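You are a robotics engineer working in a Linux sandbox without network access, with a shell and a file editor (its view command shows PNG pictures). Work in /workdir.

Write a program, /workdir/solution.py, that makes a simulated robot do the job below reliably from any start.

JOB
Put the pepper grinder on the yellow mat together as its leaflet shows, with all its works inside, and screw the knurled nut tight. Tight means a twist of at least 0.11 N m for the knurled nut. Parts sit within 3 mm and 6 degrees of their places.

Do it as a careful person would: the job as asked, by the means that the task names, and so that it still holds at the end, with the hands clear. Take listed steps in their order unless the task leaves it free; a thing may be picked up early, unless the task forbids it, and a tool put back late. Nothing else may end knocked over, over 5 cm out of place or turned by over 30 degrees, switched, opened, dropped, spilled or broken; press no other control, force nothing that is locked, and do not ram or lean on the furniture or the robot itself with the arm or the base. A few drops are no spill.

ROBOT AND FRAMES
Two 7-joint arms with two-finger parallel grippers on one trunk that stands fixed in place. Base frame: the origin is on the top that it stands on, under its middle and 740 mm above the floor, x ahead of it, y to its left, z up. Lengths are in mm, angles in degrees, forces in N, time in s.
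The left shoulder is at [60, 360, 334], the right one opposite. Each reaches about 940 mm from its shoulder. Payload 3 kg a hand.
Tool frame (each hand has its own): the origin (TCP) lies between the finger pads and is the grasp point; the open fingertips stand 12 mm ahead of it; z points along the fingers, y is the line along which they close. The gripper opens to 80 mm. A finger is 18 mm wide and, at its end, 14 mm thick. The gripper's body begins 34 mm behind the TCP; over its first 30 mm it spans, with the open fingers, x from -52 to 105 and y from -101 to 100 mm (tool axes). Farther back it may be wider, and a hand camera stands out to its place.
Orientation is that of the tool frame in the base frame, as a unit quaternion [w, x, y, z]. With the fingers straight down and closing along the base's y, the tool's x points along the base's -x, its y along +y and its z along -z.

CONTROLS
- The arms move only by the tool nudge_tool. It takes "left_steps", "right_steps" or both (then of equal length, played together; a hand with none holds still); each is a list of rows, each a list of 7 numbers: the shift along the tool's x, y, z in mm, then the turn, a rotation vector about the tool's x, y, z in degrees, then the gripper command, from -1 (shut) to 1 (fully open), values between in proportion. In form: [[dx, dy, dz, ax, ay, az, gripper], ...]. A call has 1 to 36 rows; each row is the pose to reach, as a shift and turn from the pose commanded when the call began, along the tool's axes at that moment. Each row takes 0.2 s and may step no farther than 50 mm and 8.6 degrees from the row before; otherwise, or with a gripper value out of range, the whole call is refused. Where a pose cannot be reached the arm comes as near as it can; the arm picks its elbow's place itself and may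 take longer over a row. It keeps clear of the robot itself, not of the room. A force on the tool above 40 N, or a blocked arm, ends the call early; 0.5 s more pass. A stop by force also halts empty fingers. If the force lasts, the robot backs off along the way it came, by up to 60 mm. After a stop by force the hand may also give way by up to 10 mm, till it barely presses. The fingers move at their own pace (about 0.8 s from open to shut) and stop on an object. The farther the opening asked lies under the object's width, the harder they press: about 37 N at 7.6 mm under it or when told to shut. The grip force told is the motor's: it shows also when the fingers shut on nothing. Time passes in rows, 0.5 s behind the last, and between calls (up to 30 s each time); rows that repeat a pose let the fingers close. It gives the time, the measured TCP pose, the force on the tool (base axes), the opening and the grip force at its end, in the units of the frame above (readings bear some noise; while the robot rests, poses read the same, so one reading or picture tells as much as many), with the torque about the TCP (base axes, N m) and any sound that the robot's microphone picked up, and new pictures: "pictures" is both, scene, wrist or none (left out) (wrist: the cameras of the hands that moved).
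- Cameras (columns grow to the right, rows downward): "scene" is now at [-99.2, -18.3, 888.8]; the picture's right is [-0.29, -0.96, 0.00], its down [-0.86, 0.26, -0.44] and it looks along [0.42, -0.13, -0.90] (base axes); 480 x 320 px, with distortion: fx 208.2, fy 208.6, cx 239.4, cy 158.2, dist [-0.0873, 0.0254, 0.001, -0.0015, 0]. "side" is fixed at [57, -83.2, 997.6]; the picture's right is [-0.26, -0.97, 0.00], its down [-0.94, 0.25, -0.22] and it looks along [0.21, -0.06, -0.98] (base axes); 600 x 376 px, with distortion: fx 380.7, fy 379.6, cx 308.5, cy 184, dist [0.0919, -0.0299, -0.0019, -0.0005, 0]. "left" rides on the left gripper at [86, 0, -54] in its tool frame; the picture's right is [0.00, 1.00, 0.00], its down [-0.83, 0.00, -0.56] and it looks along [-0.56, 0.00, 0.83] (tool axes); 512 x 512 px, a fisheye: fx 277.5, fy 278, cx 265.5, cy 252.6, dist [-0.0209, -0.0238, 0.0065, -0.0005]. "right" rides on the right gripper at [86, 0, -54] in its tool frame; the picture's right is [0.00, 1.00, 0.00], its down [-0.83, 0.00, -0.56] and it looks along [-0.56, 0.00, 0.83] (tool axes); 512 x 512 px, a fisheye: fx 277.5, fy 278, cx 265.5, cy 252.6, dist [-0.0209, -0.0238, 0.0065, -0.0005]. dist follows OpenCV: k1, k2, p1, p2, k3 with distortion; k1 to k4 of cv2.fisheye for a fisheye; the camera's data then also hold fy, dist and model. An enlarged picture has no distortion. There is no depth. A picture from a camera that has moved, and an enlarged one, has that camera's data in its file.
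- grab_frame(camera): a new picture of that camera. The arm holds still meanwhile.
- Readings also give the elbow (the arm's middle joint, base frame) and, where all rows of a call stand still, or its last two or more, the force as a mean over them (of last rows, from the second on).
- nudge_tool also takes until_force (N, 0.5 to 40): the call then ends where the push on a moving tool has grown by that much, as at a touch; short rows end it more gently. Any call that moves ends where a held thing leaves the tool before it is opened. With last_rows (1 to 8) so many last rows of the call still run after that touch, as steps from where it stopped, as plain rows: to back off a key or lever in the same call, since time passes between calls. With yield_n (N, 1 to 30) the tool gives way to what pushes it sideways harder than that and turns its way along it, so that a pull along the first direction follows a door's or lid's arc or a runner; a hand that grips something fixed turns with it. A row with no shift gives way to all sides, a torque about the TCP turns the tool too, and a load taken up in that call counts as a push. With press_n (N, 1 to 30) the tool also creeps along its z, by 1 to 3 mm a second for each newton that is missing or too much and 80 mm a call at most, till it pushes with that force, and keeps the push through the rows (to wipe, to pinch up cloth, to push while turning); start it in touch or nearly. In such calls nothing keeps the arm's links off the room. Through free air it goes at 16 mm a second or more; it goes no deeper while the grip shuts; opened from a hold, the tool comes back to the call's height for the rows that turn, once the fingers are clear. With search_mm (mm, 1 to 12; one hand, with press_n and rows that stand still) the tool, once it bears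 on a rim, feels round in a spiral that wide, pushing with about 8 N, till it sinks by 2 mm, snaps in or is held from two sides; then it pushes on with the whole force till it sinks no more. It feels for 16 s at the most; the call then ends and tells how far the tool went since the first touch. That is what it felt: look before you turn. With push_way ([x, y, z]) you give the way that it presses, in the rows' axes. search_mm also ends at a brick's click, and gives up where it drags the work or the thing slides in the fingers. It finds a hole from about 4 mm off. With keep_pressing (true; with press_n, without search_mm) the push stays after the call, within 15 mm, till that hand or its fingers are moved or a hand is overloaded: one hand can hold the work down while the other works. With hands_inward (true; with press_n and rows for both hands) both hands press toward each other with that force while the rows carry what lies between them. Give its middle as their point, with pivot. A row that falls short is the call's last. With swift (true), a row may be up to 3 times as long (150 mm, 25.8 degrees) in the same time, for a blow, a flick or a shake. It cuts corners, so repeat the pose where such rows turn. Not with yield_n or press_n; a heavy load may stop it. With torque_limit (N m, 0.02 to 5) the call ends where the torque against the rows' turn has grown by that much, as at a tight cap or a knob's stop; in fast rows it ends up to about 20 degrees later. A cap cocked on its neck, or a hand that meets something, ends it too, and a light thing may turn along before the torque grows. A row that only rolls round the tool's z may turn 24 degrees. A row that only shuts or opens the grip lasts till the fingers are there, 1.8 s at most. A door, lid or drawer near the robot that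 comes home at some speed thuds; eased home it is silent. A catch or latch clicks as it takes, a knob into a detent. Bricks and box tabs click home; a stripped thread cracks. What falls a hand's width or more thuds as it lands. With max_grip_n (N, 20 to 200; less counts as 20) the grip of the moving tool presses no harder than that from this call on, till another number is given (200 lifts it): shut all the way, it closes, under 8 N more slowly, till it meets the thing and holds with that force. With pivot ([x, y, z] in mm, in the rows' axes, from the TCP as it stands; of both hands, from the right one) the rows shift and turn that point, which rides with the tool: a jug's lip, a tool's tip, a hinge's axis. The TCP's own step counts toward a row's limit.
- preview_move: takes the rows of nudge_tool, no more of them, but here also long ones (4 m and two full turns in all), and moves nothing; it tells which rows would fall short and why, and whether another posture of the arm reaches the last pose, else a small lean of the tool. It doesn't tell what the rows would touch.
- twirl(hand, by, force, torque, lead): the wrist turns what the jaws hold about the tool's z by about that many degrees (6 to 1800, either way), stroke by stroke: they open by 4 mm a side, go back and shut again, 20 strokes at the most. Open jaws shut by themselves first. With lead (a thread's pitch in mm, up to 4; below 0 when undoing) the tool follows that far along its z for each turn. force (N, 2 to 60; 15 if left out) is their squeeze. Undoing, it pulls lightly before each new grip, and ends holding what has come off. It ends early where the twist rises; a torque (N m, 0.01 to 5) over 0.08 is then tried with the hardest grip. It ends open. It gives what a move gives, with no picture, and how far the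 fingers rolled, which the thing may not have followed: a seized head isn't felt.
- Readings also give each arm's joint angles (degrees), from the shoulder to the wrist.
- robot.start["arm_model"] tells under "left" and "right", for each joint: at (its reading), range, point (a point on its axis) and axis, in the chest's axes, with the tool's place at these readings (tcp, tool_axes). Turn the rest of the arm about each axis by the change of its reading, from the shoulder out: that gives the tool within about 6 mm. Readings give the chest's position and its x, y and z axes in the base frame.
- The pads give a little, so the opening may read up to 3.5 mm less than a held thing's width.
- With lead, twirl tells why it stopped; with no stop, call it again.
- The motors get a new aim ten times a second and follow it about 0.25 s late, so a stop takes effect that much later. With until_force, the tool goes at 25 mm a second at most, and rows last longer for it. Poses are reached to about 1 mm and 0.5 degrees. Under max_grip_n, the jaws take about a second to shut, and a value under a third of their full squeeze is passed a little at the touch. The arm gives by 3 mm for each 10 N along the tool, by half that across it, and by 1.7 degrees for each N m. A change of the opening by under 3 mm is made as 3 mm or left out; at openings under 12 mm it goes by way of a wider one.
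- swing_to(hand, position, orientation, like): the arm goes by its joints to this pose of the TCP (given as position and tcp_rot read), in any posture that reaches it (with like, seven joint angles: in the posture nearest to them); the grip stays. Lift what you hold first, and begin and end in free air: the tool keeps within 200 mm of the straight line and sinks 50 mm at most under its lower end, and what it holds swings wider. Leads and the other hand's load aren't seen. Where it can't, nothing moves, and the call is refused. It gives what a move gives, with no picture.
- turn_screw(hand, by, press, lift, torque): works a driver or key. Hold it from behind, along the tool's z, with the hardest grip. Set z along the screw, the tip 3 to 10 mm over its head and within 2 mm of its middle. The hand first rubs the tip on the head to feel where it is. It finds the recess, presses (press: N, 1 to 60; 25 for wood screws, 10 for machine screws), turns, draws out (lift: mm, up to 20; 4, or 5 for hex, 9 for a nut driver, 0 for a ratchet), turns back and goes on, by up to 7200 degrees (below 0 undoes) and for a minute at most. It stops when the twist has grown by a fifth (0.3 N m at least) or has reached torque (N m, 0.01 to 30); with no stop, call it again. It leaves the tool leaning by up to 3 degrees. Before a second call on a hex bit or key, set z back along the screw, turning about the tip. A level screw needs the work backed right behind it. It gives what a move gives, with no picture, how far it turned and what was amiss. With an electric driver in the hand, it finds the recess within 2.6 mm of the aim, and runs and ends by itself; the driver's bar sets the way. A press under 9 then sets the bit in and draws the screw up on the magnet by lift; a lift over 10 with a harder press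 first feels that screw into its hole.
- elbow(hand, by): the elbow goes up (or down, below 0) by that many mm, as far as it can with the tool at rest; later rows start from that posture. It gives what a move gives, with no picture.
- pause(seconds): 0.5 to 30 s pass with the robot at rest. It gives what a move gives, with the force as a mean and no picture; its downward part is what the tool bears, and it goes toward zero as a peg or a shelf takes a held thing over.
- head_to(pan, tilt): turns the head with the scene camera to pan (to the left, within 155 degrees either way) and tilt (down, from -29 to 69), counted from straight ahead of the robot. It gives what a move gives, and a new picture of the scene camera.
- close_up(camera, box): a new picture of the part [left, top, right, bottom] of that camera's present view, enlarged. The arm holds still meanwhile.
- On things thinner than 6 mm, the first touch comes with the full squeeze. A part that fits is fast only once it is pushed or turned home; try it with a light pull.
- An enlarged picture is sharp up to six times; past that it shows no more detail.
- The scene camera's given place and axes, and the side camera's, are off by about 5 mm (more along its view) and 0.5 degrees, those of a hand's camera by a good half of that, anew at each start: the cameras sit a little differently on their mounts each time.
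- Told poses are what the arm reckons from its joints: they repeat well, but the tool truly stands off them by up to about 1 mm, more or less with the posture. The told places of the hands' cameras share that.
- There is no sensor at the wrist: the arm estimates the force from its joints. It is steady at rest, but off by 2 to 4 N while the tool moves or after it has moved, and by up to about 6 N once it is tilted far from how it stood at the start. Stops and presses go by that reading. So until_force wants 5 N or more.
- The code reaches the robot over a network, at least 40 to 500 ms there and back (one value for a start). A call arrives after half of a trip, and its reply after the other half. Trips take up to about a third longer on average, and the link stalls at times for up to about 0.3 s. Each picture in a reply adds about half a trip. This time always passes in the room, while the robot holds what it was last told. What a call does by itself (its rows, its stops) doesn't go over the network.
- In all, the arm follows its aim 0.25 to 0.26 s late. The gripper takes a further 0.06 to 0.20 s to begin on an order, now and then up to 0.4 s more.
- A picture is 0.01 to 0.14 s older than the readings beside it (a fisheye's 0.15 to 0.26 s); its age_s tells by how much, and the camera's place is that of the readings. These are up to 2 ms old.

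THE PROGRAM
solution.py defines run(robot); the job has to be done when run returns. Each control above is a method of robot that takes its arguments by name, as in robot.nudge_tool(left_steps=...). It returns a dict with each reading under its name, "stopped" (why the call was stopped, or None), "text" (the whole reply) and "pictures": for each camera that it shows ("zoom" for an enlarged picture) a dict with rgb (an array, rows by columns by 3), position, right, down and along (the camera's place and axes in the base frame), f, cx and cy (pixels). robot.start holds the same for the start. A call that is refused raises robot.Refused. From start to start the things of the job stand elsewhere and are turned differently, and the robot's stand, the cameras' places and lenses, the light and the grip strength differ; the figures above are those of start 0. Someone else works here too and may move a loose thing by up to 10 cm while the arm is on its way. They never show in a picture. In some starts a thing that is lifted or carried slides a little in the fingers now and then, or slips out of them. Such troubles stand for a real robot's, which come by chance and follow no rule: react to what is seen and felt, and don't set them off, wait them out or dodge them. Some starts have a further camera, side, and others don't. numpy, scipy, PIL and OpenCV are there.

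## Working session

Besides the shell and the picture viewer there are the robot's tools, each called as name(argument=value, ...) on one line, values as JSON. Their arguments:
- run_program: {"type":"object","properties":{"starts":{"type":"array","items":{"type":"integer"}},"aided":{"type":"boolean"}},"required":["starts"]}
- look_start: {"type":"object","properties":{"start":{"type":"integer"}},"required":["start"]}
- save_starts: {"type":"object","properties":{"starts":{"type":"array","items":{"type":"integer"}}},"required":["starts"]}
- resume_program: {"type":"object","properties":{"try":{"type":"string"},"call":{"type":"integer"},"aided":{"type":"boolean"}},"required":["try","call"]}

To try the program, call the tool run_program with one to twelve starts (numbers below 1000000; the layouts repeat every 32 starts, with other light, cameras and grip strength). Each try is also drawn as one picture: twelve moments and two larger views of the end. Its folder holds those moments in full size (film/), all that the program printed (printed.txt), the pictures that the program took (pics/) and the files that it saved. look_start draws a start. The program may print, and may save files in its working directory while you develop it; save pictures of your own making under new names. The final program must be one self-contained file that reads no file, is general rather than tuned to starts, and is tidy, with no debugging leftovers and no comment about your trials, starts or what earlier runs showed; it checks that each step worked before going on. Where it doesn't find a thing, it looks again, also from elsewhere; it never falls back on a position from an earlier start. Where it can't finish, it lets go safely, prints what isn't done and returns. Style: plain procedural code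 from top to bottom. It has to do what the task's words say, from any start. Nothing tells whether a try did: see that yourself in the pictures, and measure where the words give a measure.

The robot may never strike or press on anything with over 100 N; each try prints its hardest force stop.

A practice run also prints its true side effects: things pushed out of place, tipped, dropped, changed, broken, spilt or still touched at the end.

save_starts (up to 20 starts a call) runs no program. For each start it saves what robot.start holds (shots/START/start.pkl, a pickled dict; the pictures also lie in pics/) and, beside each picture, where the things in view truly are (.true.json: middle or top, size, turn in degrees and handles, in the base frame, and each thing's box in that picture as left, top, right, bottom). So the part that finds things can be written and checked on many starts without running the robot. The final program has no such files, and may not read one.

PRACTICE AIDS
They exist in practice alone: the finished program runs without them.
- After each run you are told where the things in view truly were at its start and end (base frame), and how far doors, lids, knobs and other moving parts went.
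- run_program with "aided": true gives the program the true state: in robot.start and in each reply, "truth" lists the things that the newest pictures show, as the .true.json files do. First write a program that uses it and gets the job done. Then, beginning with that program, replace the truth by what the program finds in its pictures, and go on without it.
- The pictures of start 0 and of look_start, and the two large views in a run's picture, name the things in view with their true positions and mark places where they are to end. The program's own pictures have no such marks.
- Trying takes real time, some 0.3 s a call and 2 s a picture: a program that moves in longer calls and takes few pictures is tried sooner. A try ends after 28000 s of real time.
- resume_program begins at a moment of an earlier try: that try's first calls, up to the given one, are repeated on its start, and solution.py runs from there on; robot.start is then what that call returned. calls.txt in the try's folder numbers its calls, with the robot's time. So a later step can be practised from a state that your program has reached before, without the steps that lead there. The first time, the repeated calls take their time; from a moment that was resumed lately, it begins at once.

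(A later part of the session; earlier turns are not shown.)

```bash
cd /workdir && ls -la . src runs && cat src/00_head.py src/10_kin.py
```

```text
.:
total 53744
drwxr-xr-x  7 agent agent     4096 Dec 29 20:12 .
drwxr-xr-x 22 root  root      4096 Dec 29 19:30 ..
-rwxr-xr-x  1 agent agent       35 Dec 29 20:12 build.sh
-rw-r--r--  1 agent agent     1020 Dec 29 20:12 dev.py
-rw-r--r--  1 agent agent     3941 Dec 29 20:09 dims.py
-rw-r--r--  1 agent agent      924 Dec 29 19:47 e1.py
-rw-r--r--  1 agent agent     1022 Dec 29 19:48 e2.py
-rw-r--r--  1 agent agent     1727 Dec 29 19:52 e3.py
-rw-r--r--  1 agent agent      900 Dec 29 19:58 e4.py
-rw-r--r--  1 agent agent     1698 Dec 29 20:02 e5.py
-rw-r--r--  1 agent agent     1500 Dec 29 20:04 e6.py
-rw-r--r--  1 agent agent     1858 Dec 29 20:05 e7.py
-rw-r--r--  1 agent agent 50367350 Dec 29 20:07 geo14.pkl
-rw-r--r--  1 agent agent     2947 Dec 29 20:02 kin.py
-rwxr-xr-x  1 agent agent       39 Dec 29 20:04 last.sh
-rw-r--r--  1 agent agent     1190 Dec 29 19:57 lay.py
-rw-r--r--  1 agent agent     2903 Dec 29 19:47 lib0.py
-rw-r--r--  1 agent agent     6686 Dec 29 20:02 lib1.py
-rw-r--r--  1 agent agent  2311287 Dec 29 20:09 m.png
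-rw-r--r--  1 agent agent  2177877 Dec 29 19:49 m1.png
-rwxr-xr-x  1 agent agent       41 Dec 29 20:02 mk.sh
-rw-r--r--  1 agent agent      661 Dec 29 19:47 mont.py
drwxr-xr-x  2 agent agent     4096 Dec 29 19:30 pics
-rw-r--r--  1 agent agent     1004 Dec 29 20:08 prof.py
drwxr-xr-x 11 agent agent     4096 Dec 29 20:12 runs
drwxr-xr-x 18 agent agent     4096 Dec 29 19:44 shots
-rw-r--r--  1 agent agent      409 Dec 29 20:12 showlog.py
-rw-r--r--  1 agent agent    28744 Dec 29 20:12 solution.py
drwxr-xr-x  2 agent agent     4096 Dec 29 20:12 src
drwxr-xr-x  3 agent agent     4096 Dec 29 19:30 start0
-rw-r--r--  1 agent agent      570 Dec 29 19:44 summ.py
-rw-r--r--  1 agent agent      805 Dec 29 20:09 t1.py
-rw-r--r--  1 agent agent      991 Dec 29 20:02 tk.py
-rw-r--r--  1 agent agent     9353 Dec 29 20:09 vis.py

runs:
total 44
drwxr-xr-x 11 agent agent 4096 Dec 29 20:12 .
drwxr-xr-x  7 agent agent 4096 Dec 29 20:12 ..
drwxr-xr-x  4 agent agent 4096 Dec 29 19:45 002_start0
drwxr-xr-x  4 agent agent 4096 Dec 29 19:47 003_start0
drwxr-xr-x  4 agent agent 4096 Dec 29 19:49 004_start0
drwxr-xr-x  4 agent agent 4096 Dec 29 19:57 005_start9
drwxr-xr-x  4 agent agent 4096 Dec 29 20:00 006_start15
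drwxr-xr-x  4 agent agent 4096 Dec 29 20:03 007_start14
drwxr-xr-x  4 agent agent 4096 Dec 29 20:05 008_start14
drwxr-xr-x  4 agent agent 4096 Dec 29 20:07 009_start14
drwxr-xr-x  4 agent agent 4096 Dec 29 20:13 010_start14

src:
total 48
drwxr-xr-x 2 agent agent 4096 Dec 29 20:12 .
drwxr-xr-x 7 agent agent 4096 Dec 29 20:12 ..
-rw-r--r-- 1 agent agent 2454 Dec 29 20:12 00_head.py
-rw-r--r-- 1 agent agent 6934 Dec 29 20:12 10_kin.py
-rw-r--r-- 1 agent agent 4146 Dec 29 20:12 20_move.py
-rw-r--r-- 1 agent agent 9033 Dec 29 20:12 30_fit.py
-rw-r--r-- 1 agent agent 6177 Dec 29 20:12 90_test.py
"""Puts the pepper grinder together: spindle, cone, ring, spring, body, guide bush, head, knurled nut.

Lengths are in mm and angles in degrees. A part's pose is [x, y, z of its foot, lean about x, lean about y, yaw].
"""
from types import SimpleNamespace

import cv2
import numpy as np
from scipy.spatial.transform import Rotation as Rot

UP = np.array([0.0, 0.0, 1.0])

# Outlines and rims are (radius, height) pairs; "square" is half the side of a square hole and its height.
SHAPES = {
    "spindle": dict(profile=[(3.0, 126.0), (3.0, 133.0), (2.0, 134.0)], rims=[(2.0, 134.0)]),
    "cone": dict(profile=[(12.9, 0), (12.9, 7.5), (8.3, 17)], rims=[(8.3, 17)], square=(3.49, 17)),
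    "ring": dict(profile=[(17.8, 0), (19, 1.2), (19, 17.3), (17.8, 18.5)], rims=[(13.6, 18.5), (17.8, 18.5)]),
    "spring": dict(profile=[(6.7, 0.5), (6.7, 19.2)], rims=[(5.2, 19.6)]),
    "body": dict(profile=[(26, 0), (27, 2), (27, 14), (25, 78), (25, 84.5), (24, 86)], rims=[(13.85, 86)]),
    "bush": dict(profile=[(12.6, 0), (13.6, 1), (13.6, 10.4), (12.6, 11.4)], rims=[(4.82, 11.4)]),
    "head": dict(profile=[(22, 0), (24, 3), (25.9, 12), (26, 19), (24.5, 25), (22.6, 30), (17, 34.3), (12, 36.2)],
                 rims=[], square=(3.49, 36.2)),
    "nut": dict(profile=[(10.3, 0), (10.3, 12), (7.7, 15.8), (3, 17.2)], rims=[]),
}
FOOT_RADIUS, FOOT_HEIGHT, SHAFT_HALF, SHOULDER, TIP = 26.85, 5.0, 3.21, 124.5, 134.0
CORNERS = np.array([[1, 1], [-1, 1], [-1, -1], [1, -1]])

# Width at the grip, height of the fingertips over the part's foot, and height of its foot in the grinder.
WIDTH = dict(spindle=7, cone=26, ring=38, spring=13.5, body=50, bush=27, head=52, nut=20.5)
FINGERTIPS = dict(spindle=96, cone=2, ring=3, spring=3, body=73, bush=2.5, head=7, nut=3)
SEAT = dict(cone=5, ring=5, spring=22, body=5, bush=85.5, head=91, nut=127)

# The hand without its fingers, as boxes in the tool frame: palm, side box, camera, its bracket, wrist, knob, cable.
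HAND_BOXES = [[(-19, -102, -55), (19, 102, -34)], [(-24, -102, -100), (24, 102, -50)], [(-52, -16, -82), (-24, 16, -36)],
              [(68, -16, -74), (105, 16, -36)], [(24, -8, -95), (70, 8, -62)], [(-42, -42, -215), (42, 42, -95)],
              [(0, -88, -140), (75, 0, -95)], [(-8, 40, -115), (8, 105, -90)]]
CAMERA_PLACE = np.array([86.3, 0, -54.7])
CAMERA_AXES = np.array([[0, 1, 0], [-0.8267, 0, -0.5627], [-0.5627, 0, 0.8267]])


class GiveUp(Exception):
    """A step can't be finished."""


# ---------------------------------------------------------------- kinematics

def spin(yaw):
    return Rot.from_euler("z", yaw, degrees=True).as_matrix()


def tool_axes(yaw, lean=0):
    """Fingers down with the camera behind them, seen along yaw; a lean tips the fingers ahead and the camera down."""
    return spin(yaw) @ Rot.from_euler("y", -lean, degrees=True).as_matrix() @ np.diag([-1.0, 1.0, -1.0])


def turn_of(angles):
    """Rotation of a part from its two leans and its yaw."""
    return Rot.from_rotvec([angles[0], angles[1], 0], degrees=True).as_matrix() @ spin(angles[2])


def chain(arm, q):
    """Joint points, joint axes, TCP and tool axes (base frame) for each row of joint angles."""
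    rot, shift = np.tile(arm.chest_axes, (len(q), 1, 1)), np.tile(arm.chest, (len(q), 1))
    points, axes = [], []
    for i in range(7):
        point, axis = arm.model["point"][i], arm.model["axis"][i]
        points.append(rot @ point + shift)
        axes.append(rot @ axis)
        turn = Rot.from_rotvec(np.outer(q[:, i] - arm.model["at"][i], axis), degrees=True).as_matrix()
        shift = shift + np.einsum("nij,nj->ni", rot, point - turn @ point)
        rot = rot @ turn
    return np.stack(points, 1), np.stack(axes, 1), rot @ arm.model["tcp"] + shift, rot @ arm.model["tool_axes"].T


def strain(arm, q):
    """How awkward postures are (twisted links, joints near their ends), and the gradient of that."""
    low, high = arm.model["range"].T
    twist = np.array([0, 0, 1 / 60, 0, 1 / 90, 0, 0]) ** 2
    room = np.array([20, 20, 20, 14, 20, 18, 25])
    under, over = np.maximum(0, low + room - q) / 10, np.maximum(0, q - high + room) / 10
    return (twist * q ** 2 + under ** 2 + over ** 2).sum(1), 2 * twist * q + (over - under) / 5


def solve_joints(arm, q, position, rot, rounds, ease=60):
    """Brings each row of joint angles to its pose, easing its strain on the way; tells which rows got there."""
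    low, high = arm.model["range"].T
    for k in range(rounds):
        points, axes, tcp, tool = chain(arm, q)
        miss = np.hstack([(position - tcp) / 300, Rot.from_matrix(rot @ tool.transpose(0, 2, 1)).as_rotvec()])
        jac = np.concatenate([np.cross(axes, tcp[:, None] - points) / 300, axes], 2).transpose(0, 2, 1)
        drift = np.radians(np.clip(-ease * strain(arm, q)[1], -6, 6)) * (k < rounds - 8)
        want = miss - np.einsum("nij,nj->ni", jac, drift)
        gram = jac @ jac.transpose(0, 2, 1) + 1e-3 * np.eye(6)
        step = np.degrees(drift + np.einsum("nji,nj->ni", jac, np.linalg.solve(gram, want[..., None])[..., 0]))
        q = np.clip(q + step / np.maximum(1, np.abs(step).max(1, keepdims=True) / 20), low + 2, high - 2)
    return q, np.abs(miss).max(1) < 0.004


def follow(arm, paths, rots):
    """Postures along straight tool paths (n, points, 3), each at a fixed orientation.

    Returns, for every way found, the path's index, its postures and their worst strain.
    """
    away = paths[:, -1] - arm.shoulder
    facing = np.degrees(np.arctan2(away[:, 1], away[:, 0])) * arm.model["axis"][0][2]
    seeds = [(swing, wrist, roll) for swing, wrist in ((0, 0), (25, 130), (-25, -130)) for roll in (-130, 40)]
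    index = np.repeat(np.arange(len(paths)), len(seeds))
    q = np.array([[ahead - swing, 20, swing, 135, wrist, 20, roll] for ahead in facing for swing, wrist, roll in seeds], float)
    q, reached = solve_joints(arm, q, paths[index, -1], rots[index], 45)
    index, track = index[reached], q[reached][:, None]
    for k in range(paths.shape[1] - 2, -1, -1):
        if len(index) == 0:
            break
        q, reached = solve_joints(arm, track[:, 0], paths[index, k], rots[index], 12, 20)
        reached &= np.abs(q - track[:, 0]).max(1) < 35
        index, track = index[reached], np.concatenate([q[:, None], track], 1)[reached]
    return index, track, strain(arm, track.reshape(-1, 7))[0].reshape(track.shape[:2]).max(1)


# ---------------------------------------------------------------- keeping clear of the room

def size_of(name):
    """Largest radius and height of a part."""
    profile = np.array(SHAPES[name]["profile"])
    return (FOOT_RADIUS if name == "spindle" else profile[:, 0].max()), profile[-1, 1]


def circle(radius, height, count):
    angle = np.arange(count) * 2 * np.pi / count
    return np.column_stack([radius * np.cos(angle), radius * np.sin(angle), np.full(count, height)])


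def column(radius, low, high):
    """Points on an upright cylinder."""
    heights = np.linspace(low, high, int((high - low) / 12) + 2)
    return np.vstack([circle(radius, height, max(6, int(radius * 0.7))) for height in heights])


def surface(name, pose):
    """Points on a part."""
    if name == "spindle":
        points = np.vstack([column(FOOT_RADIUS, 0, FOOT_HEIGHT), column(4.5, 0, SHOULDER), column(3, SHOULDER, TIP)])
    else:
        points = column(size_of(name)[0], 0, size_of(name)[1])
    return points @ turn_of(pose[3:]).T + pose[:3]


def obstacles(job, without=None):
    """Points on all the parts, save the one named and the one in the hand."""
    return np.vstack([surface(name, pose) for name, pose in job.places.items() if name != without] + [[[0, 0, -999]]])


def hand_boxes(opening):
    fingers = [[(-9, opening / 2, -7), (9, opening / 2 + 15, 12)], [(-12, opening / 2 + 4, -36), (12, opening / 2 + 29, -7)]]
    mirrored = [[(a[0], -b[1], a[2]), (b[0], -a[1], b[2])] for a, b in fingers]
    return np.array(fingers + mirrored + HAND_BOXES, float)


def gap_to_points(position, rot, boxes, points):
    """Least distance of boxes in the tool frame from some points."""
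    local = (points - position) @ rot
    beyond = np.maximum(boxes[:, 0, None] - local, local - boxes[:, 1, None])
    return (np.linalg.norm(np.maximum(beyond, 0), axis=2) + np.minimum(beyond.max(2), 0)).min()


def gap_to_leaflet(job, points):
    """Distance of points from the leaflet, a sheet that leans back from its foot behind the mat."""
    ahead = (job.leaflet_x + 0.5 * points[..., 2] - points[..., 0]) * 0.89
    return np.maximum(ahead, points[..., 2] - 270)


def clearance(job, arm, postures, boxes, points):
    """Least gap that a hand (or its load) and the forearm keep from the parts, the leaflet and the table."""
    joints, _, tcps, rots = chain(arm, postures)
    picks = np.array([[a, b, c] for a in (0, 1) for b in (0, 1) for c in (0, 1)])
    corners = boxes[:, picks, np.arange(3)] @ rots[:, None].transpose(0, 1, 3, 2) + tcps[:, None, None]
    wrist = np.stack([joints[:, 6], joints[:, 5], (2 * joints[:, 5] + joints[:, 3]) / 3], 1).reshape(-1, 3)
    return min(min(gap_to_points(tcp, rot, boxes, points) for tcp, rot in zip(tcps, rots)),
               gap_to_leaflet(job, corners).min(), corners[:, 4:4 + len(HAND_BOXES), :, 2].min(),
               gap_to_leaflet(job, wrist).min() - 65, wrist[:, 2].min() - 75,
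               np.linalg.norm(wrist[:, None] - points, axis=2).min() - 65)
```

```bash
cd /workdir && cat src/20_move.py src/30_fit.py src/90_test.py
```

```text
# ---------------------------------------------------------------- moving the arms

def take_readings(job, reply):
    for arm in job.arms.values():
        if arm.name + "_position" in reply:
            arm.position = np.array(reply[arm.name + "_position"], float)
            arm.measured_rot = Rot.from_quat(np.roll(reply[arm.name + "_tcp_rot"], -1)).as_matrix()
            arm.joints = np.array(reply[arm.name + "_joint angles"], float)
            arm.force = np.array(reply[arm.name + "_ft_force"], float)
            arm.torque = np.array(reply[arm.name + "_wrist_torque"], float)
            arm.opening = reply[arm.name + "_opening"]
    return reply


def make_job(robot):
    """The state that the steps share. An arm's aim and rot are its commanded pose."""
    start = robot.start
    job = SimpleNamespace(robot=robot, arms={}, places={}, done=[], mat=None, leaflet_x=np.inf)
    for name in ("right", "left"):
        model = {key: np.array(value, float) for key, value in start["arm_model"][name].items()}
        chest, chest_axes = np.array(start["chest position"], float), np.array(start["chest axes"], float).T
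        job.arms[name] = SimpleNamespace(name=name, model=model, chest=chest, chest_axes=chest_axes, jaws=80.0, load=None,
                                         shoulder=chest + chest_axes @ model["point"][0], lens=start["pictures"][name],
                                         mount=np.zeros(6), calibrated=False)
    take_readings(job, start)
    for arm in job.arms.values():
        arm.aim, arm.rot = arm.position, arm.measured_rot
    return job


def row_to(arm, position, rot):
    turn = Rot.from_matrix(arm.rot.T @ rot).as_rotvec(degrees=True)
    return [*map(float, (position - arm.aim) @ arm.rot), *map(float, turn), float(arm.jaws / 40 - 1)]


def slide(job, arm, position, rot=None, step=30, **options):
    """Moves the tool along a straight line. Tells whether it got there."""
    rot = arm.rot if rot is None else rot
    position, begin = np.array(position, float), arm.aim
    last = np.array(row_to(arm, position, rot))
    count = int(max(1, np.ceil(np.linalg.norm(last[:3]) / step), np.ceil(np.linalg.norm(last[3:6]) / 7)))
    count = min(count, 36)
    rows = [[*map(float, last[:6] * (k + 1) / count), float(last[6])] for k in range(count)]
    reply = take_readings(job, job.robot.nudge_tool(**{arm.name + "_steps": rows}, **options))
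    strayed = np.linalg.norm(arm.position - position) > 5 or Rot.from_matrix(rot.T @ arm.measured_rot).magnitude() > 0.04
    if not reply["stopped"] and not strayed:
        arm.aim, arm.rot = position, rot
        return True
    line = position - begin
    arm.aim = begin + line * np.dot(arm.position - begin, line) / max(np.dot(line, line), 1e-6)
    if np.linalg.norm(arm.aim - arm.position) > 3 or Rot.from_matrix(arm.rot.T @ arm.measured_rot).magnitude() > 0.015:
        arm.aim, arm.rot = arm.position, arm.measured_rot
    return False


def set_jaws(job, arm, opening, **options):
    arm.jaws = float(np.clip(opening, 0, 80))
    take_readings(job, job.robot.nudge_tool(**{arm.name + "_steps": [row_to(arm, arm.aim, arm.rot)] * 2}, **options))


def in_reach(job, arm, path):
    """Asks the robot whether the tool can follow a path from where it stands."""
    rows = [row_to(arm, position, arm.rot) for position in path]
    return "fall short" not in job.robot.preview_move(**{arm.name + "_steps": rows})["text"]


def swing(job, arm, position, rot, posture):
    """Goes by the joints to a pose in free air. Tells whether it got there."""
    orientation = np.roll(Rot.from_matrix(rot).as_quat(), 1)
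    try:
        reply = job.robot.swing_to(hand=arm.name, position=[*map(float, position)], orientation=[*map(float, orientation)],
                                   like=[*map(float, posture)])
    except job.robot.Refused:
        return False
    take_readings(job, reply)
    arrived = np.linalg.norm(arm.position - position) < 5 and Rot.from_matrix(rot.T @ arm.measured_rot).magnitude() < 0.04
    arm.aim, arm.rot = (np.array(position, float), rot) if arrived else (arm.position, arm.measured_rot)
    return arrived


# ---------------------------------------------------------------- fitting a part to pictures

def mounted(view, mount):
    """Place and axes of a hand camera, corrected by how it sits on its mount."""
    return view.position + mount[:3] @ view.axes, Rot.from_rotvec(mount[3:], degrees=True).as_matrix() @ view.axes


def project(view, mount, points):
    position, axes = mounted(view, mount)
    seen = (points - position) @ axes.T
    return seen[..., :2] / seen[..., 2:] * view.f + view.centre


def segment(start, end, count):
    share = (np.arange(count)[:, None] + 1) / (count + 1)
    return start + share * (np.array(end) - start), np.tile(np.array(end) - start, (count, 1))


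def silhouette(profile, to_pixels):
    """Points and directions along the outline of a round part, leaving out hollow flanks."""
    cloud = np.vstack([circle(radius, height, 72) for radius, height in profile])
    pixels = to_pixels(cloud)
    order = cv2.convexHull(pixels.astype(np.float32), returnPoints=False)[:, 0]
    order = np.append(order, order[0])
    length = np.append(0, np.cumsum(np.linalg.norm(np.diff(pixels[order], axis=0), axis=1)))
    at = np.linspace(0, length[-1], 90, endpoint=False)
    k = np.searchsorted(length, at, side="right") - 1
    along = cloud[order[k + 1]] - cloud[order[k]]
    points = cloud[order[k]] + along * ((at - length[k]) / (length[k + 1] - length[k]))[:, None]
    solid = np.abs(along[:, 2]) < 25
    return points[solid], along[solid], pixels[order]


def edges(name, pose, view, mount):
    """Points (in the part's frame) on the edges that a view shows of a part, and their normals in the picture."""
    shape, rot = SHAPES[name], turn_of(pose[3:])
    to_pixels = lambda points: project(view, mount, points @ rot.T + pose[:3])
    eye = (mounted(view, mount)[0] - pose[:3]) @ rot
    points, along, hull = silhouette(shape["profile"], to_pixels)
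    pieces = [(points, along)]
    for radius, height in shape["rims"]:
        rim = circle(radius, height, 40)
        pieces.append((rim, np.cross([0, 0, 1], rim)))
    if "square" in shape:
        half, height = shape["square"]
        pieces += [segment([*CORNERS[k] * half, height], [*CORNERS[k - 1] * half, height], 10) for k in range(4)]
    if name == "spindle":
        lower = [silhouette([(FOOT_RADIUS, 0.3), (FOOT_RADIUS, FOOT_HEIGHT)], to_pixels)[:2]]
        for k in range(4):
            corner, neighbour = CORNERS[k] * SHAFT_HALF, CORNERS[k - 1] * SHAFT_HALF
            lower.append(segment([*corner, SHOULDER], [*neighbour, SHOULDER], 10))
            if (CORNERS[k] * eye[:2] > SHAFT_HALF).any():
                lower.append(segment([*corner, SHOULDER], [*corner, SHOULDER - 24], 16))
        for points, along in lower:
            free = [cv2.pointPolygonTest(hull.astype(np.float32), tuple(p), True) < -2 for p in to_pixels(points)]
            pieces.append((points[free], along[free]))
    points, along = (np.vstack(column) for column in zip(*pieces))
    pixels = to_pixels(points)
    step = to_pixels(points + along * 0.01) - pixels
    normals = step[:, ::-1] * [1, -1] / np.linalg.norm(step, axis=1, keepdims=True)
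    inside = ((pixels > 6) & (pixels < np.array(view.rgb.shape[1::-1]) - 7)).all(1)
    return points[inside], normals[inside]


def make_view(picture):
    rgb = picture["rgb"].astype(np.float32)
    smooth = cv2.GaussianBlur(np.sqrt(rgb + 12), (0, 0), 1.1)
    slopes = [cv2.Sobel(smooth, cv2.CV_32F, *order, ksize=3) / 8 for order in ((1, 0), (0, 1))]
    grain = np.median(np.sqrt((slopes[0] ** 2 + slopes[1] ** 2).sum(2)))
    return SimpleNamespace(rgb=rgb, slopes=[slope / grain for slope in slopes], f=picture["f"],
                           position=np.array(picture["position"]), centre=np.array([picture["cx"], picture["cy"]]),
                           axes=np.array([picture["right"], picture["down"], picture["along"]]))


def contrast(view, pixels, normals):
    """Slope of the colours across and along edges at these pixels, in units of the picture's grain."""
    u, v = (np.ascontiguousarray(pixels[..., k], np.float32) for k in (0, 1))
    du, dv = (cv2.remap(slope, u, v, cv2.INTER_LINEAR) for slope in view.slopes)
    nu, nv = normals[:, None, None, 0], normals[:, None, None, 1]
    return np.linalg.norm(du * nu + dv * nv, axis=2), np.linalg.norm(du * nv - dv * nu, axis=2)


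def find_edges(view, pixels, normals, reach):
    """How far along each normal the clearest near edge lies, and how sure that is (0 to 1)."""
    offsets = np.arange(-reach - 1, reach + 1.01, 0.5)
    across, along = contrast(view, pixels[:, None] + offsets[:, None] * normals[:, None], normals)
    middle = across[:, 1:-1]
    sure = np.clip((middle - 1.5 * along[:, 1:-1] - 1) / 4, 0, None)
    merit = ((middle > across[:, :-2]) & (middle >= across[:, 2:])) * np.sqrt(np.minimum(sure, 4))
    best = (merit * np.exp(-(offsets[1:-1] / reach) ** 2 * 1.5)).argmax(1)
    rows = np.arange(len(pixels))
    before, peak, after = (across[rows, best + k] for k in range(3))
    between = np.clip((after - before) / (2 * (2 * peak - before - after) + 1e-6), -1, 1)
    return offsets[best + 1] + between / 2, np.minimum(merit[rows, best], 1) ** 2


def best_shift(view, pixels, normals, reach):
    """The shift of a whole outline, in pixels, that lays it best on the picture's edges."""
    steps = np.arange(-reach, reach + 1, 2.0)
    shifts = np.stack(np.meshgrid(steps, steps), -1).reshape(-1, 2)
    across, along = contrast(view, pixels[:, None] + shifts, normals)
    score = np.clip((across - 1.5 * along - 1) / 6, 0, 1).mean(0).reshape(len(steps), -1)
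    return shifts[cv2.GaussianBlur(score.astype(np.float32), (0, 0), 1.0).argmax()]


def fit(name, views, pose, doubt, mount, mount_doubt=0.0):
    """Fits a part's pose (x, y, z of its foot, two leans, yaw) to the edges in some views.

    The doubts are standard deviations of the guesses. Returns the pose, the mount, the share of the part's edges
    that was found in each view, and the pose's remaining doubt.
    """
    guess = np.concatenate([pose, mount, np.zeros(2 * len(views))])
    scales = [view.f / ((pose[:3] + [0, 0, SHAPES[name]["profile"][-1][1]] - view.position) @ view.axes[2]) for view in views]
    spread = np.concatenate([doubt, np.ones(6) * mount_doubt, np.repeat(scales, 2) * 0.1]) + 1e-6
    state = guess.copy()

    def pixels_of(state, k, points):
        return project(views[k], state[6:12], points @ turn_of(state[3:6]).T + state[:3]) + state[12 + 2 * k:14 + 2 * k]

    for round_, reach in enumerate((10, 10, 7, 5, 4, 3, 3, 3)):
        normal_matrix, pull, found = np.diag(spread ** -2.0), (guess - state) / spread ** 2, []
        for k, view in enumerate(views):
            points, normals = edges(name, state[:6], view, state[6:12])
            if len(points) < 10:
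                found.append(0.0)
                continue
            pixels = pixels_of(state, k, points)
            shift = np.zeros(2)
            if round_ == 0:
                shift = best_shift(view, pixels, normals, min(80, int(2.5 * scales[k] * np.hypot(spread[:2].max(), spread[6]))))
            miss, sure = find_edges(view, pixels + shift, normals, reach)
            weight = sure / (1 + (miss / (0.35 * reach)) ** 2) / (2.0 * (1 + reach / 3)) ** 2
            slope = np.zeros((len(points), len(state)))
            for i in [*range(12), 12 + 2 * k, 13 + 2 * k]:
                slope[:, i] = ((pixels_of(state + 0.01 * np.eye(len(state))[i], k, points) - pixels) * normals).sum(1) / 0.01
            normal_matrix += slope.T @ (slope * weight[:, None])
            pull += slope.T @ (weight * (miss + normals @ shift))
            found.append(float(np.mean(sure * (np.abs(miss) < 2))))
        state = state + np.linalg.solve(normal_matrix, pull)
    return SimpleNamespace(pose=state[:6], mount=state[6:12], found=np.array(found), shifts=state[12:].reshape(-1, 2),
                           doubt=np.sqrt(np.diag(np.linalg.inv(normal_matrix)))[:6])


def camera_of(arm):
    """Where a hand's camera is told to be."""
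    return SimpleNamespace(position=arm.position + arm.rot @ CAMERA_PLACE, axes=CAMERA_AXES @ arm.rot.T)


def fisheye_pixels(lens, position, axes, points):
    seen = (points - position) @ axes.T
    off = np.maximum(np.hypot(seen[..., 0], seen[..., 1]), 1e-9)
    angle = np.arctan2(off, seen[..., 2])
    bent = angle * (1 + sum(k * angle ** (2 * i + 2) for i, k in enumerate(lens["dist"])))
    return seen[..., :2] * (bent / off)[..., None] * [lens["f"], lens["fy"]] + [lens["cx"], lens["cy"]]


def close_look(job, arm, points):
    """An enlarged picture that shows these points."""
    pixels = fisheye_pixels(arm.lens, *mounted(camera_of(arm), arm.mount), points)
    half = np.clip(np.ptp(pixels, axis=0).max() / 2 + 12, 43, 200)
    middle = np.clip((pixels.min(0) + pixels.max(0)) / 2, half, 511 - half)
    box = [int(round(edge)) for edge in (*(middle - half), *(middle + half))]
    return make_view(job.robot.close_up(camera=arm.name, box=box)["pictures"]["zoom"])


import pickle
np.set_printoptions(precision=2,suppress=True,linewidth=170)
N={'grinder spindle':'spindle','grinding cone':'cone','grinding ring':'ring','grinder spring':'spring','grinder body':'body','guide bush':'bush','grinder head':'head','knurled nut':'nut'}
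LOG=[]
def lfit(tag,name,views,pose,doubt,mount,md=0.0):
    r=fit(name,views,np.array(pose,float),np.array(doubt,float),mount,md)
    print(tag,name,r.pose,'d',r.pose-pose,'found',r.found,'sd',r.doubt)
    LOG.append(dict(tag=tag,name=name,pics=[dict(rgb=v.rgb.astype('u1'),f=v.f,cx=v.centre[0],cy=v.centre[1],position=v.position,right=v.axes[0],down=v.axes[1],along=v.axes[2]) for v in views],guess=np.array(pose,float),doubt=np.array(doubt,float),md=md,mount0=mount,pose=r.pose,mount=r.mount,shifts=r.shifts))
    return r
def best(job,arm,paths,rots,boxes,pts,extra=0):
    paths,rots=np.array(paths),np.array(rots)
    idx,track,st=follow(arm,paths,rots)
    gaps=np.array([clearance(job,arm,t,boxes,pts) for t in track])
    cost=st+np.maximum(0,25-gaps)/6+(gaps<3)*100+(np.zeros(len(paths))+extra)[idx]
    k=cost.argmin(); print('plan strain %.1f gap %.0f'%(st[k],gaps[k]),track[k][-1])
    return idx[k],track[k]
def line(a,b,n): return [a+(b-a)*k/(n-1) for k in range(n)]
def sounds(job,tag):
    r=job.robot.pause(seconds=0.5); take_readings(job,r); print(tag,[l for l in r['text'].split('\n') if 'sound' in l or 'heard' in l])
def run(robot):
  try: run2(robot)
  finally: pickle.dump(LOG,open('log.pkl','wb'))
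def run2(robot):
    for m in ('nudge_tool','twirl'):
        def wrap(f):
            def g(**kw):
                r=f(**kw)
                ex=[l for l in r['text'].split('\n') if not l.startswith(('left_','right_','chest','head pan','time_s','right joints','left joints'))]
                if ex: print('   >>',ex)
                return r
            return g
        setattr(robot,m,wrap(getattr(robot,m)))
    job=make_job(robot); arm=job.arms['right']; left=job.arms['left']; job.leaflet_x=535
    for t in robot.start['truth']:
        if t['name'] in N: job.places[N[t['name']]]=np.array([*t['centre'][:2],0.3,0,0,t['yaw']])
    def goto(arm,p,R):
        i,t=best(job,arm,[[np.array(p,float)]],[R],hand_boxes(80),obstacles(job)); return swing(job,arm,np.array(p,float),R,t[0])
    goto(left,[350,330,400],tool_axes(0))
    sp=job.places['spindle']; V=[]
    for yaw in (-60,40,140):
        R=tool_axes(yaw); goto(arm,sp[:3]+[0,0,185]-R[:,0]*62,R)
        V.append(close_look(job,arm,np.vstack([circle(32,0,8),circle(12,134,8)])+sp[:3]))
    r=lfit('cal','spindle',V,sp,[1,1,.01,.01,.01,3],arm.mount,np.array([3,3,3,.4,.4,.4]))
    r=lfit('cal','spindle',V,r.pose,[1,1,.01,.01,.01,3],r.mount,np.array([1,1,1,.3,.3,.3])); print('mount',r.mount)
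    arm.mount=r.mount; job.places['spindle']=r.pose
    slide(job,arm,arm.aim+60*UP)
    for name in ('cone','ring','spring','body','bush','head','nut'):
        lean=LEAN.get(name,0); P=job.places[name]; w=min(80,WIDTH[name]+22)
        hz=FINGERTIPS[name]+12/np.cos(np.radians(lean))
        rots=[tool_axes(y,lean) for y in range(0,360,15)]
        G=np.array([P[0],P[1],hz]); top=np.array([P[0],P[1],max(200,hz+160)])
        i,t=best(job,arm,[line(top,G,5)]*len(rots),rots,hand_boxes(w),obstacles(job,name)); R=rots[i]
        print(name,'swing',swing(job,arm,top,R,t[0])); arm.jaws=w
        slide(job,arm,G+70*UP)
        v=close_look(job,arm,surface(name,P))
        P=lfit('pick',name,[v],P,[1.5,1.5,.4,.01,.01,3],arm.mount).pose
        G=np.array([P[0],P[1],hz])
        slide(job,arm,G+22*UP); slide(job,arm,G,step=6,until_force=8)
        set_jaws(job,arm,0,max_grip_n=30); print('opening',arm.opening)
        g=P.copy(); g[:2]+=R[:2,1]*np.dot(arm.position-P[:3],R[:,1])
        r=lfit('grip',name,[close_look(job,arm,surface(name,P))],g,[1,1,1,1,1,3],arm.mount)
        rel=(r.pose[:3]-arm.position)@R; print('rel',rel,'expected',(g[:3]-arm.position)@R)
        slide(job,arm,top); del job.places[name]
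        g=np.array([*(arm.position+R@rel),0,0,r.pose[5]])
        r=lfit('held',name,[close_look(job,arm,surface(name,g))],g,[1,1,1,1,1,3],arm.mount)
        rel=(r.pose[:3]-arm.position)@R; print('rel',rel,arm.opening)
        sp=job.places['spindle']
        turns=[sp[5]-r.pose[5]+90*k for k in range(4)] if name in('cone','head') else list(range(0,360,30))
        rots=[spin(a)@R for a in turns]; paths=[]
        for Q in rots:
            low=SEAT[name]+0.3
            while gap_to_points(sp[:3]*[1,1,0]+low*UP-Q@rel,Q,hand_boxes(w),surface('spindle',sp))<2: low+=1
            if name=='bush': low=max(low,91.8-FINGERTIPS[name])
            paths.append(line(sp[:3]+(TIP+40)*UP-Q@rel,sp[:3]*[1,1,0]+low*UP-Q@rel,4))
        i,t=best(job,arm,paths,rots,hand_boxes(w),np.array([[0,0,-999.]])); Q=rots[i]; print('low',low)
        swing(job,arm,paths[i][0],Q,t[0])
        cam=Q@CAMERA_PLACE*[1,1,0]; back=cam/np.linalg.norm(cam)
        over=sp[:3]+(TIP+15)*UP-Q@rel
        V=[]
        for side in (-18,18):
            p=over-back*max(np.linalg.norm(cam)-20,size_of(name)[0]+18)+Q[:,1]*side
            slide(job,arm,p); V.append(close_look(job,arm,column(9,112,136)+sp[:3]))
        s2=lfit('spindle','spindle',V,sp,[1,1,1,.1,.1,2],arm.mount).pose
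        job.places['spindle']=np.array([s2[0],s2[1],0.3,0,0,s2[5]])
        tip=s2[:3]+turn_of(s2[3:])[:,2]*TIP
        if name in('cone','head'): Q=spin(s2[5]-sp[5])@Q
        slide(job,arm,tip+8*UP-Q@rel,Q); slide(job,arm,tip+3*UP-Q@rel)
        print('err',arm.position-arm.aim,arm.force)
        if name=='nut':
            ok=slide(job,arm,tip-4*UP-Q@rel,step=1.5,until_force=6); print(ok,'z',(arm.position+Q@rel)[2],arm.force)
            return
        ok=slide(job,arm,tip+(low-tip[2])*UP-Q@rel,step=4,until_force=6)
        print('insert',ok,'z',(arm.position+Q@rel)[2],arm.force,arm.position-arm.aim)
        set_jaws(job,arm,w); sounds(job,'release')
        slide(job,arm,np.array([*arm.aim[:2],175])); slide(job,arm,arm.aim-back*(np.linalg.norm(cam)-70))
        g=np.array([*tip[:2],SEAT[name]+.3,0,0,s2[5]])
        lfit('seat',name,[close_look(job,arm,surface(name,g))],g,[.5,.5,3,1,1,3],arm.mount)
        slide(job,arm,arm.aim+60*UP)
LEAN={}
```

```bash
cd /workdir && cat build.sh last.sh showlog.py dev.py mont.py lay.py; ls runs/010_start14 runs/010_start14/pics; cat runs/010_start14/printed.txt; cat runs/010_start14/calls.txt
```

```text
#!/bin/bash
cat "$@" > solution.py
ls -d runs/* | tail -${1:-1} | head -1
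from dev import *
L=pickle.load(open(sys.argv[1]+'/log.pkl','rb')); tags=sys.argv[2].split(',') if len(sys.argv)>2 else None
ims=[draw(l['name'],l['pose'],make_view(p),l['mount'],l['shifts'][k],label=f"{i} {l['tag']} {l['name']}") for i,l in enumerate(L) if not tags or l['tag'] in tags or str(i) in tags for k,p in enumerate(l['pics'])]
c=min(len(ims),6 if len(ims)>12 else 4); sheet(ims,c,min(512,1700//c))
import glob,pickle,time,sys,os
for _f in sorted(glob.glob('/workdir/src/[0-8]*.py')): exec(compile(open(_f).read(),_f,'exec'))
np.set_printoptions(precision=2,suppress=True,linewidth=170)
def draw(name,pose,view,mount,shift=(0,0),gam=0.75,label=None,**kw):
    im=(255*(view.rgb/255)**gam).astype('u1').copy()
    pts,n=edges(name,pose,view,mount,**kw)
    if len(pts):
      px=project(view,mount,pts@turn_of(pose[3:]).T+pose[:3])+shift
      miss,sure=find_edges(view,px,n,3)
      for p,m,s in zip(px,miss,sure):
        cv2.circle(im,(int(p[0]*16),int(p[1]*16)),20,(0,255,0) if s>0.5 and abs(m)<2 else (255,0,0),-1,cv2.LINE_AA,4)
    if label: cv2.putText(im,label,(5,22),0,0.7,(255,0,255),2)
    return im
def sheet(ims,cols,size=None,out='/workdir/m.png'):
    if size: ims=[cv2.resize(i,(size,size*i.shape[0]//i.shape[1]),interpolation=cv2.INTER_AREA) for i in ims]
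    ims=list(ims)+[ims[0]*0]*(-len(ims)%cols)
    cv2.imwrite(out,np.vstack([np.hstack(ims[i:i+cols]) for i in range(0,len(ims),cols)])[...,::-1])
import sys,glob
from PIL import Image,ImageDraw
def mont(files,cols=4,size=None,out='m.png'):
    ims=[Image.open(f).convert('RGB') for f in files]
    w=size or max(i.width for i in ims)
    if size: ims=[i.resize((size,int(i.height*size/i.width)),Image.LANCZOS) for i in ims]
    h=max(i.height for i in ims)
    rows=(len(ims)+cols-1)//cols
    M=Image.new('RGB',(w*min(cols,len(ims)),h*rows))
    for k,(i,f) in enumerate(zip(ims,files)):
        ImageDraw.Draw(i).text((3,3),f.split('/')[-1],fill=(255,0,255))
        M.paste(i,(k%cols*w,k//cols*h))
    M.save(out)
if __name__=='__main__':
    mont(sys.argv[3:],int(sys.argv[1]),int(sys.argv[2]) or None)
import json,glob,pickle,sys,os,numpy as np
N={'grinder spindle':'spindle','grinding cone':'cone','grinding ring':'ring','grinder spring':'spring','grinder body':'body','guide bush':'bush','grinder head':'head','knurled nut':'nut'}
def layout(s):
    T={};L=[]
    for f in glob.glob(f'/workdir/shots/{s}/pics/*.true.json'):
        for t in json.load(open(f))['things']:
            if t['name'] in N: T[N[t['name']]]=t
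            elif t['name']=='leaflet': L.append(t)
    return T,min(L,key=lambda t:t['centre'][1])
if __name__=='__main__':
  for s in range(16):
    T,L=layout(s)
    d=pickle.load(open(f'shots/{s}/start.pkl','rb'))
    o=f"{s} {len(T)} leaf{L['centre'][:2]} {'side' in d['pictures']} "
    P=np.array([t['centre'][:2] for t in T.values()])
    D=np.linalg.norm(P[:,None]-P[None],axis=2)+np.eye(len(P))*999
    o+=f"x{P[:,0].min():.0f}..{P[:,0].max():.0f} dy{P[:,1].min()-L['centre'][1]:.0f}..{P[:,1].max()-L['centre'][1]:.0f} mind {D.min():.0f} | "
    for k,t in T.items():
        c=np.array(t['centre'][:2]); r=np.linalg.norm(c-[60,-360]); l=np.linalg.norm(c-[60,360])
        if r<240: o+=f"{k}{c} r{r:.0f} l{l:.0f}; "
        if t['tilt']: o+='TILT'
    print(o)
runs/010_start14:
calls.txt
film
film.png
log.pkl
pics
printed.txt
solution.py

runs/010_start14/pics:
000_left.json
000_left.png
000_right.json
000_right.png
000_scene.json
000_scene.png
000_side.json
000_side.png
004_zoom.json
004_zoom.png
006_zoom.json
006_zoom.png
009_zoom.json
009_zoom.png
014_zoom.json
014_zoom.png
019_zoom.json
019_zoom.png
021_zoom.json
021_zoom.png
025_zoom.json
025_zoom.png
027_zoom.json
027_zoom.png
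037_zoom.json
037_zoom.png
plan strain 0.0 gap 312 [  6.4  -49.97  -0.4  151.15  -0.31  78.82   6.18]
plan strain 0.0 gap 43 [ 17.48  -2.39  -3.85 146.16  -0.28  36.23  73.87]
plan strain 0.0 gap 45 [ 21.71   4.34   2.02 137.45  -0.25  38.21 -16.06]
plan strain 0.0 gap 74 [  31.12   -8.5    -2.12  153.36   -0.55   35.14 -110.51]
cal spindle [ 466.26 -199.93    0.3    -0.      0.    -18.23] d [-0.74  0.07 -0.   -0.    0.   -0.23] found [0.93 0.89 0.92] sd [0.07 0.07 0.01 0.01 0.01 0.97]
cal spindle [ 466.25 -199.93    0.3    -0.      0.    -18.26] d [-0.01 -0.   -0.   -0.    0.   -0.03] found [0.93 0.89 0.91] sd [0.07 0.07 0.01 0.01 0.01 0.94]
mount [-3.87  0.04 -0.43  0.4   0.05  0.01]
plan strain 0.0 gap 15 [ 36.72  20.43  -0.24 157.31   2.16   2.27  49.36]
cone swing True
pick cone [ 361.31 -141.96    0.31   -0.     -0.    143.74] d [-0.69 -0.96  0.01 -0.   -0.   -0.26] found [0.57] sd [0.24 0.13 0.32 0.01 0.01 1.68]
opening 24.8
grip cone [ 361.16 -142.28    0.11    0.28   -0.06  143.81] d [-0.17 -0.41 -0.2   0.28 -0.06  0.07] found [0.5] sd [0.42 0.18 0.25 0.45 0.52 1.68]
rel [-0.18 -0.45 14.19] expected [-0.24 -0.   13.99]
held cone [ 361.83 -141.94  186.38    0.04    0.15  143.7 ] d [ 0.27 -0.06  0.57  0.04  0.15 -0.11] found [0.53] sd [0.35 0.17 0.21 0.44 0.52 1.67]
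rel [-0.46 -0.43 13.62] 24.8
plan strain 0.0 gap 31 [ 18.43   8.35   2.85 149.61  -1.1   22.06 -70.76]
low 89.3
spindle spindle [ 466.46 -200.31    0.62   -0.01    0.01  -18.  ] d [ 0.21 -0.38  0.32 -0.    0.01  0.26] found [0.91 0.89] sd [0.17 0.18 0.22 0.06 0.05 0.58]
err [0.31 0.47 0.06] [ 2.3 -0.7 -0.2]
   >> ["stopped in row 3 (right hand): the force on the tool changed by as much as was asked; the commanded pose now lies on the row's line, as far along as the tool got"]
insert False z 132.77825845811938 [2.1 0.  0.8] [1.01 0.77 0.  ]
release []
seat cone [ 466.51 -200.27    5.45   -0.02   -0.    -18.04] d [ 0.02  0.02  0.15 -0.02 -0.   -0.04] found [0.04] sd [0.33 0.46 2.15 0.98 0.92 2.93]
Traceback (most recent call last):
  File "solution.py", line 449, in run
    try: run2(robot)
         ~~~~^^^^^^^
  File "solution.py", line 480, in run2
    i,t=best(job,arm,[line(top,G,5)]*len(rots),rots,hand_boxes(w),obstacles(job,name)); R=rots[i]
        ~~~~^^^^^^^^^^^^^^^^^^^^^^^^^^^^^^^^^^^^^^^^^^^^^^^^^^^^^^^^^^^^^^^^^^^^^^^^^^
  File "solution.py", line 443, in best
    k=cost.argmin(); print('plan strain %.1f gap %.0f'%(st[k],gaps[k]),track[k][-1])
ValueError: attempt to get argmin of an empty sequence
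1 2.8 s swing_to
2 5.9 s swing_to
3 6.3 s close_up
4 9.3 s swing_to
5 9.5 s close_up
6 12.6 s swing_to
7 12.7 s close_up
8 14.4 s nudge_tool
9 19.3 s swing_to
10 20.7 s nudge_tool
11 20.9 s close_up
12 22.1 s nudge_tool
13 23.6 s nudge_tool
14 25.9 s nudge_tool
15 26.1 s close_up
16 28.2 s nudge_tool
17 28.3 s close_up
18 31.8 s swing_to
19 33.2 s nudge_tool
20 33.3 s close_up
21 34.4 s nudge_tool
22 34.6 s close_up
23 36.1 s nudge_tool
24 37.0 s nudge_tool
25 38.3 s nudge_tool
26 39.7 s nudge_tool
27 40.8 s pause
28 41.8 s nudge_tool
29 42.6 s nudge_tool
30 42.8 s close_up
31 43.9 s nudge_tool
```

```bash
cd /workdir && python3 showlog.py runs/010_start14 pick,grip,held,spindle,seat
```

```text
(no output)
```

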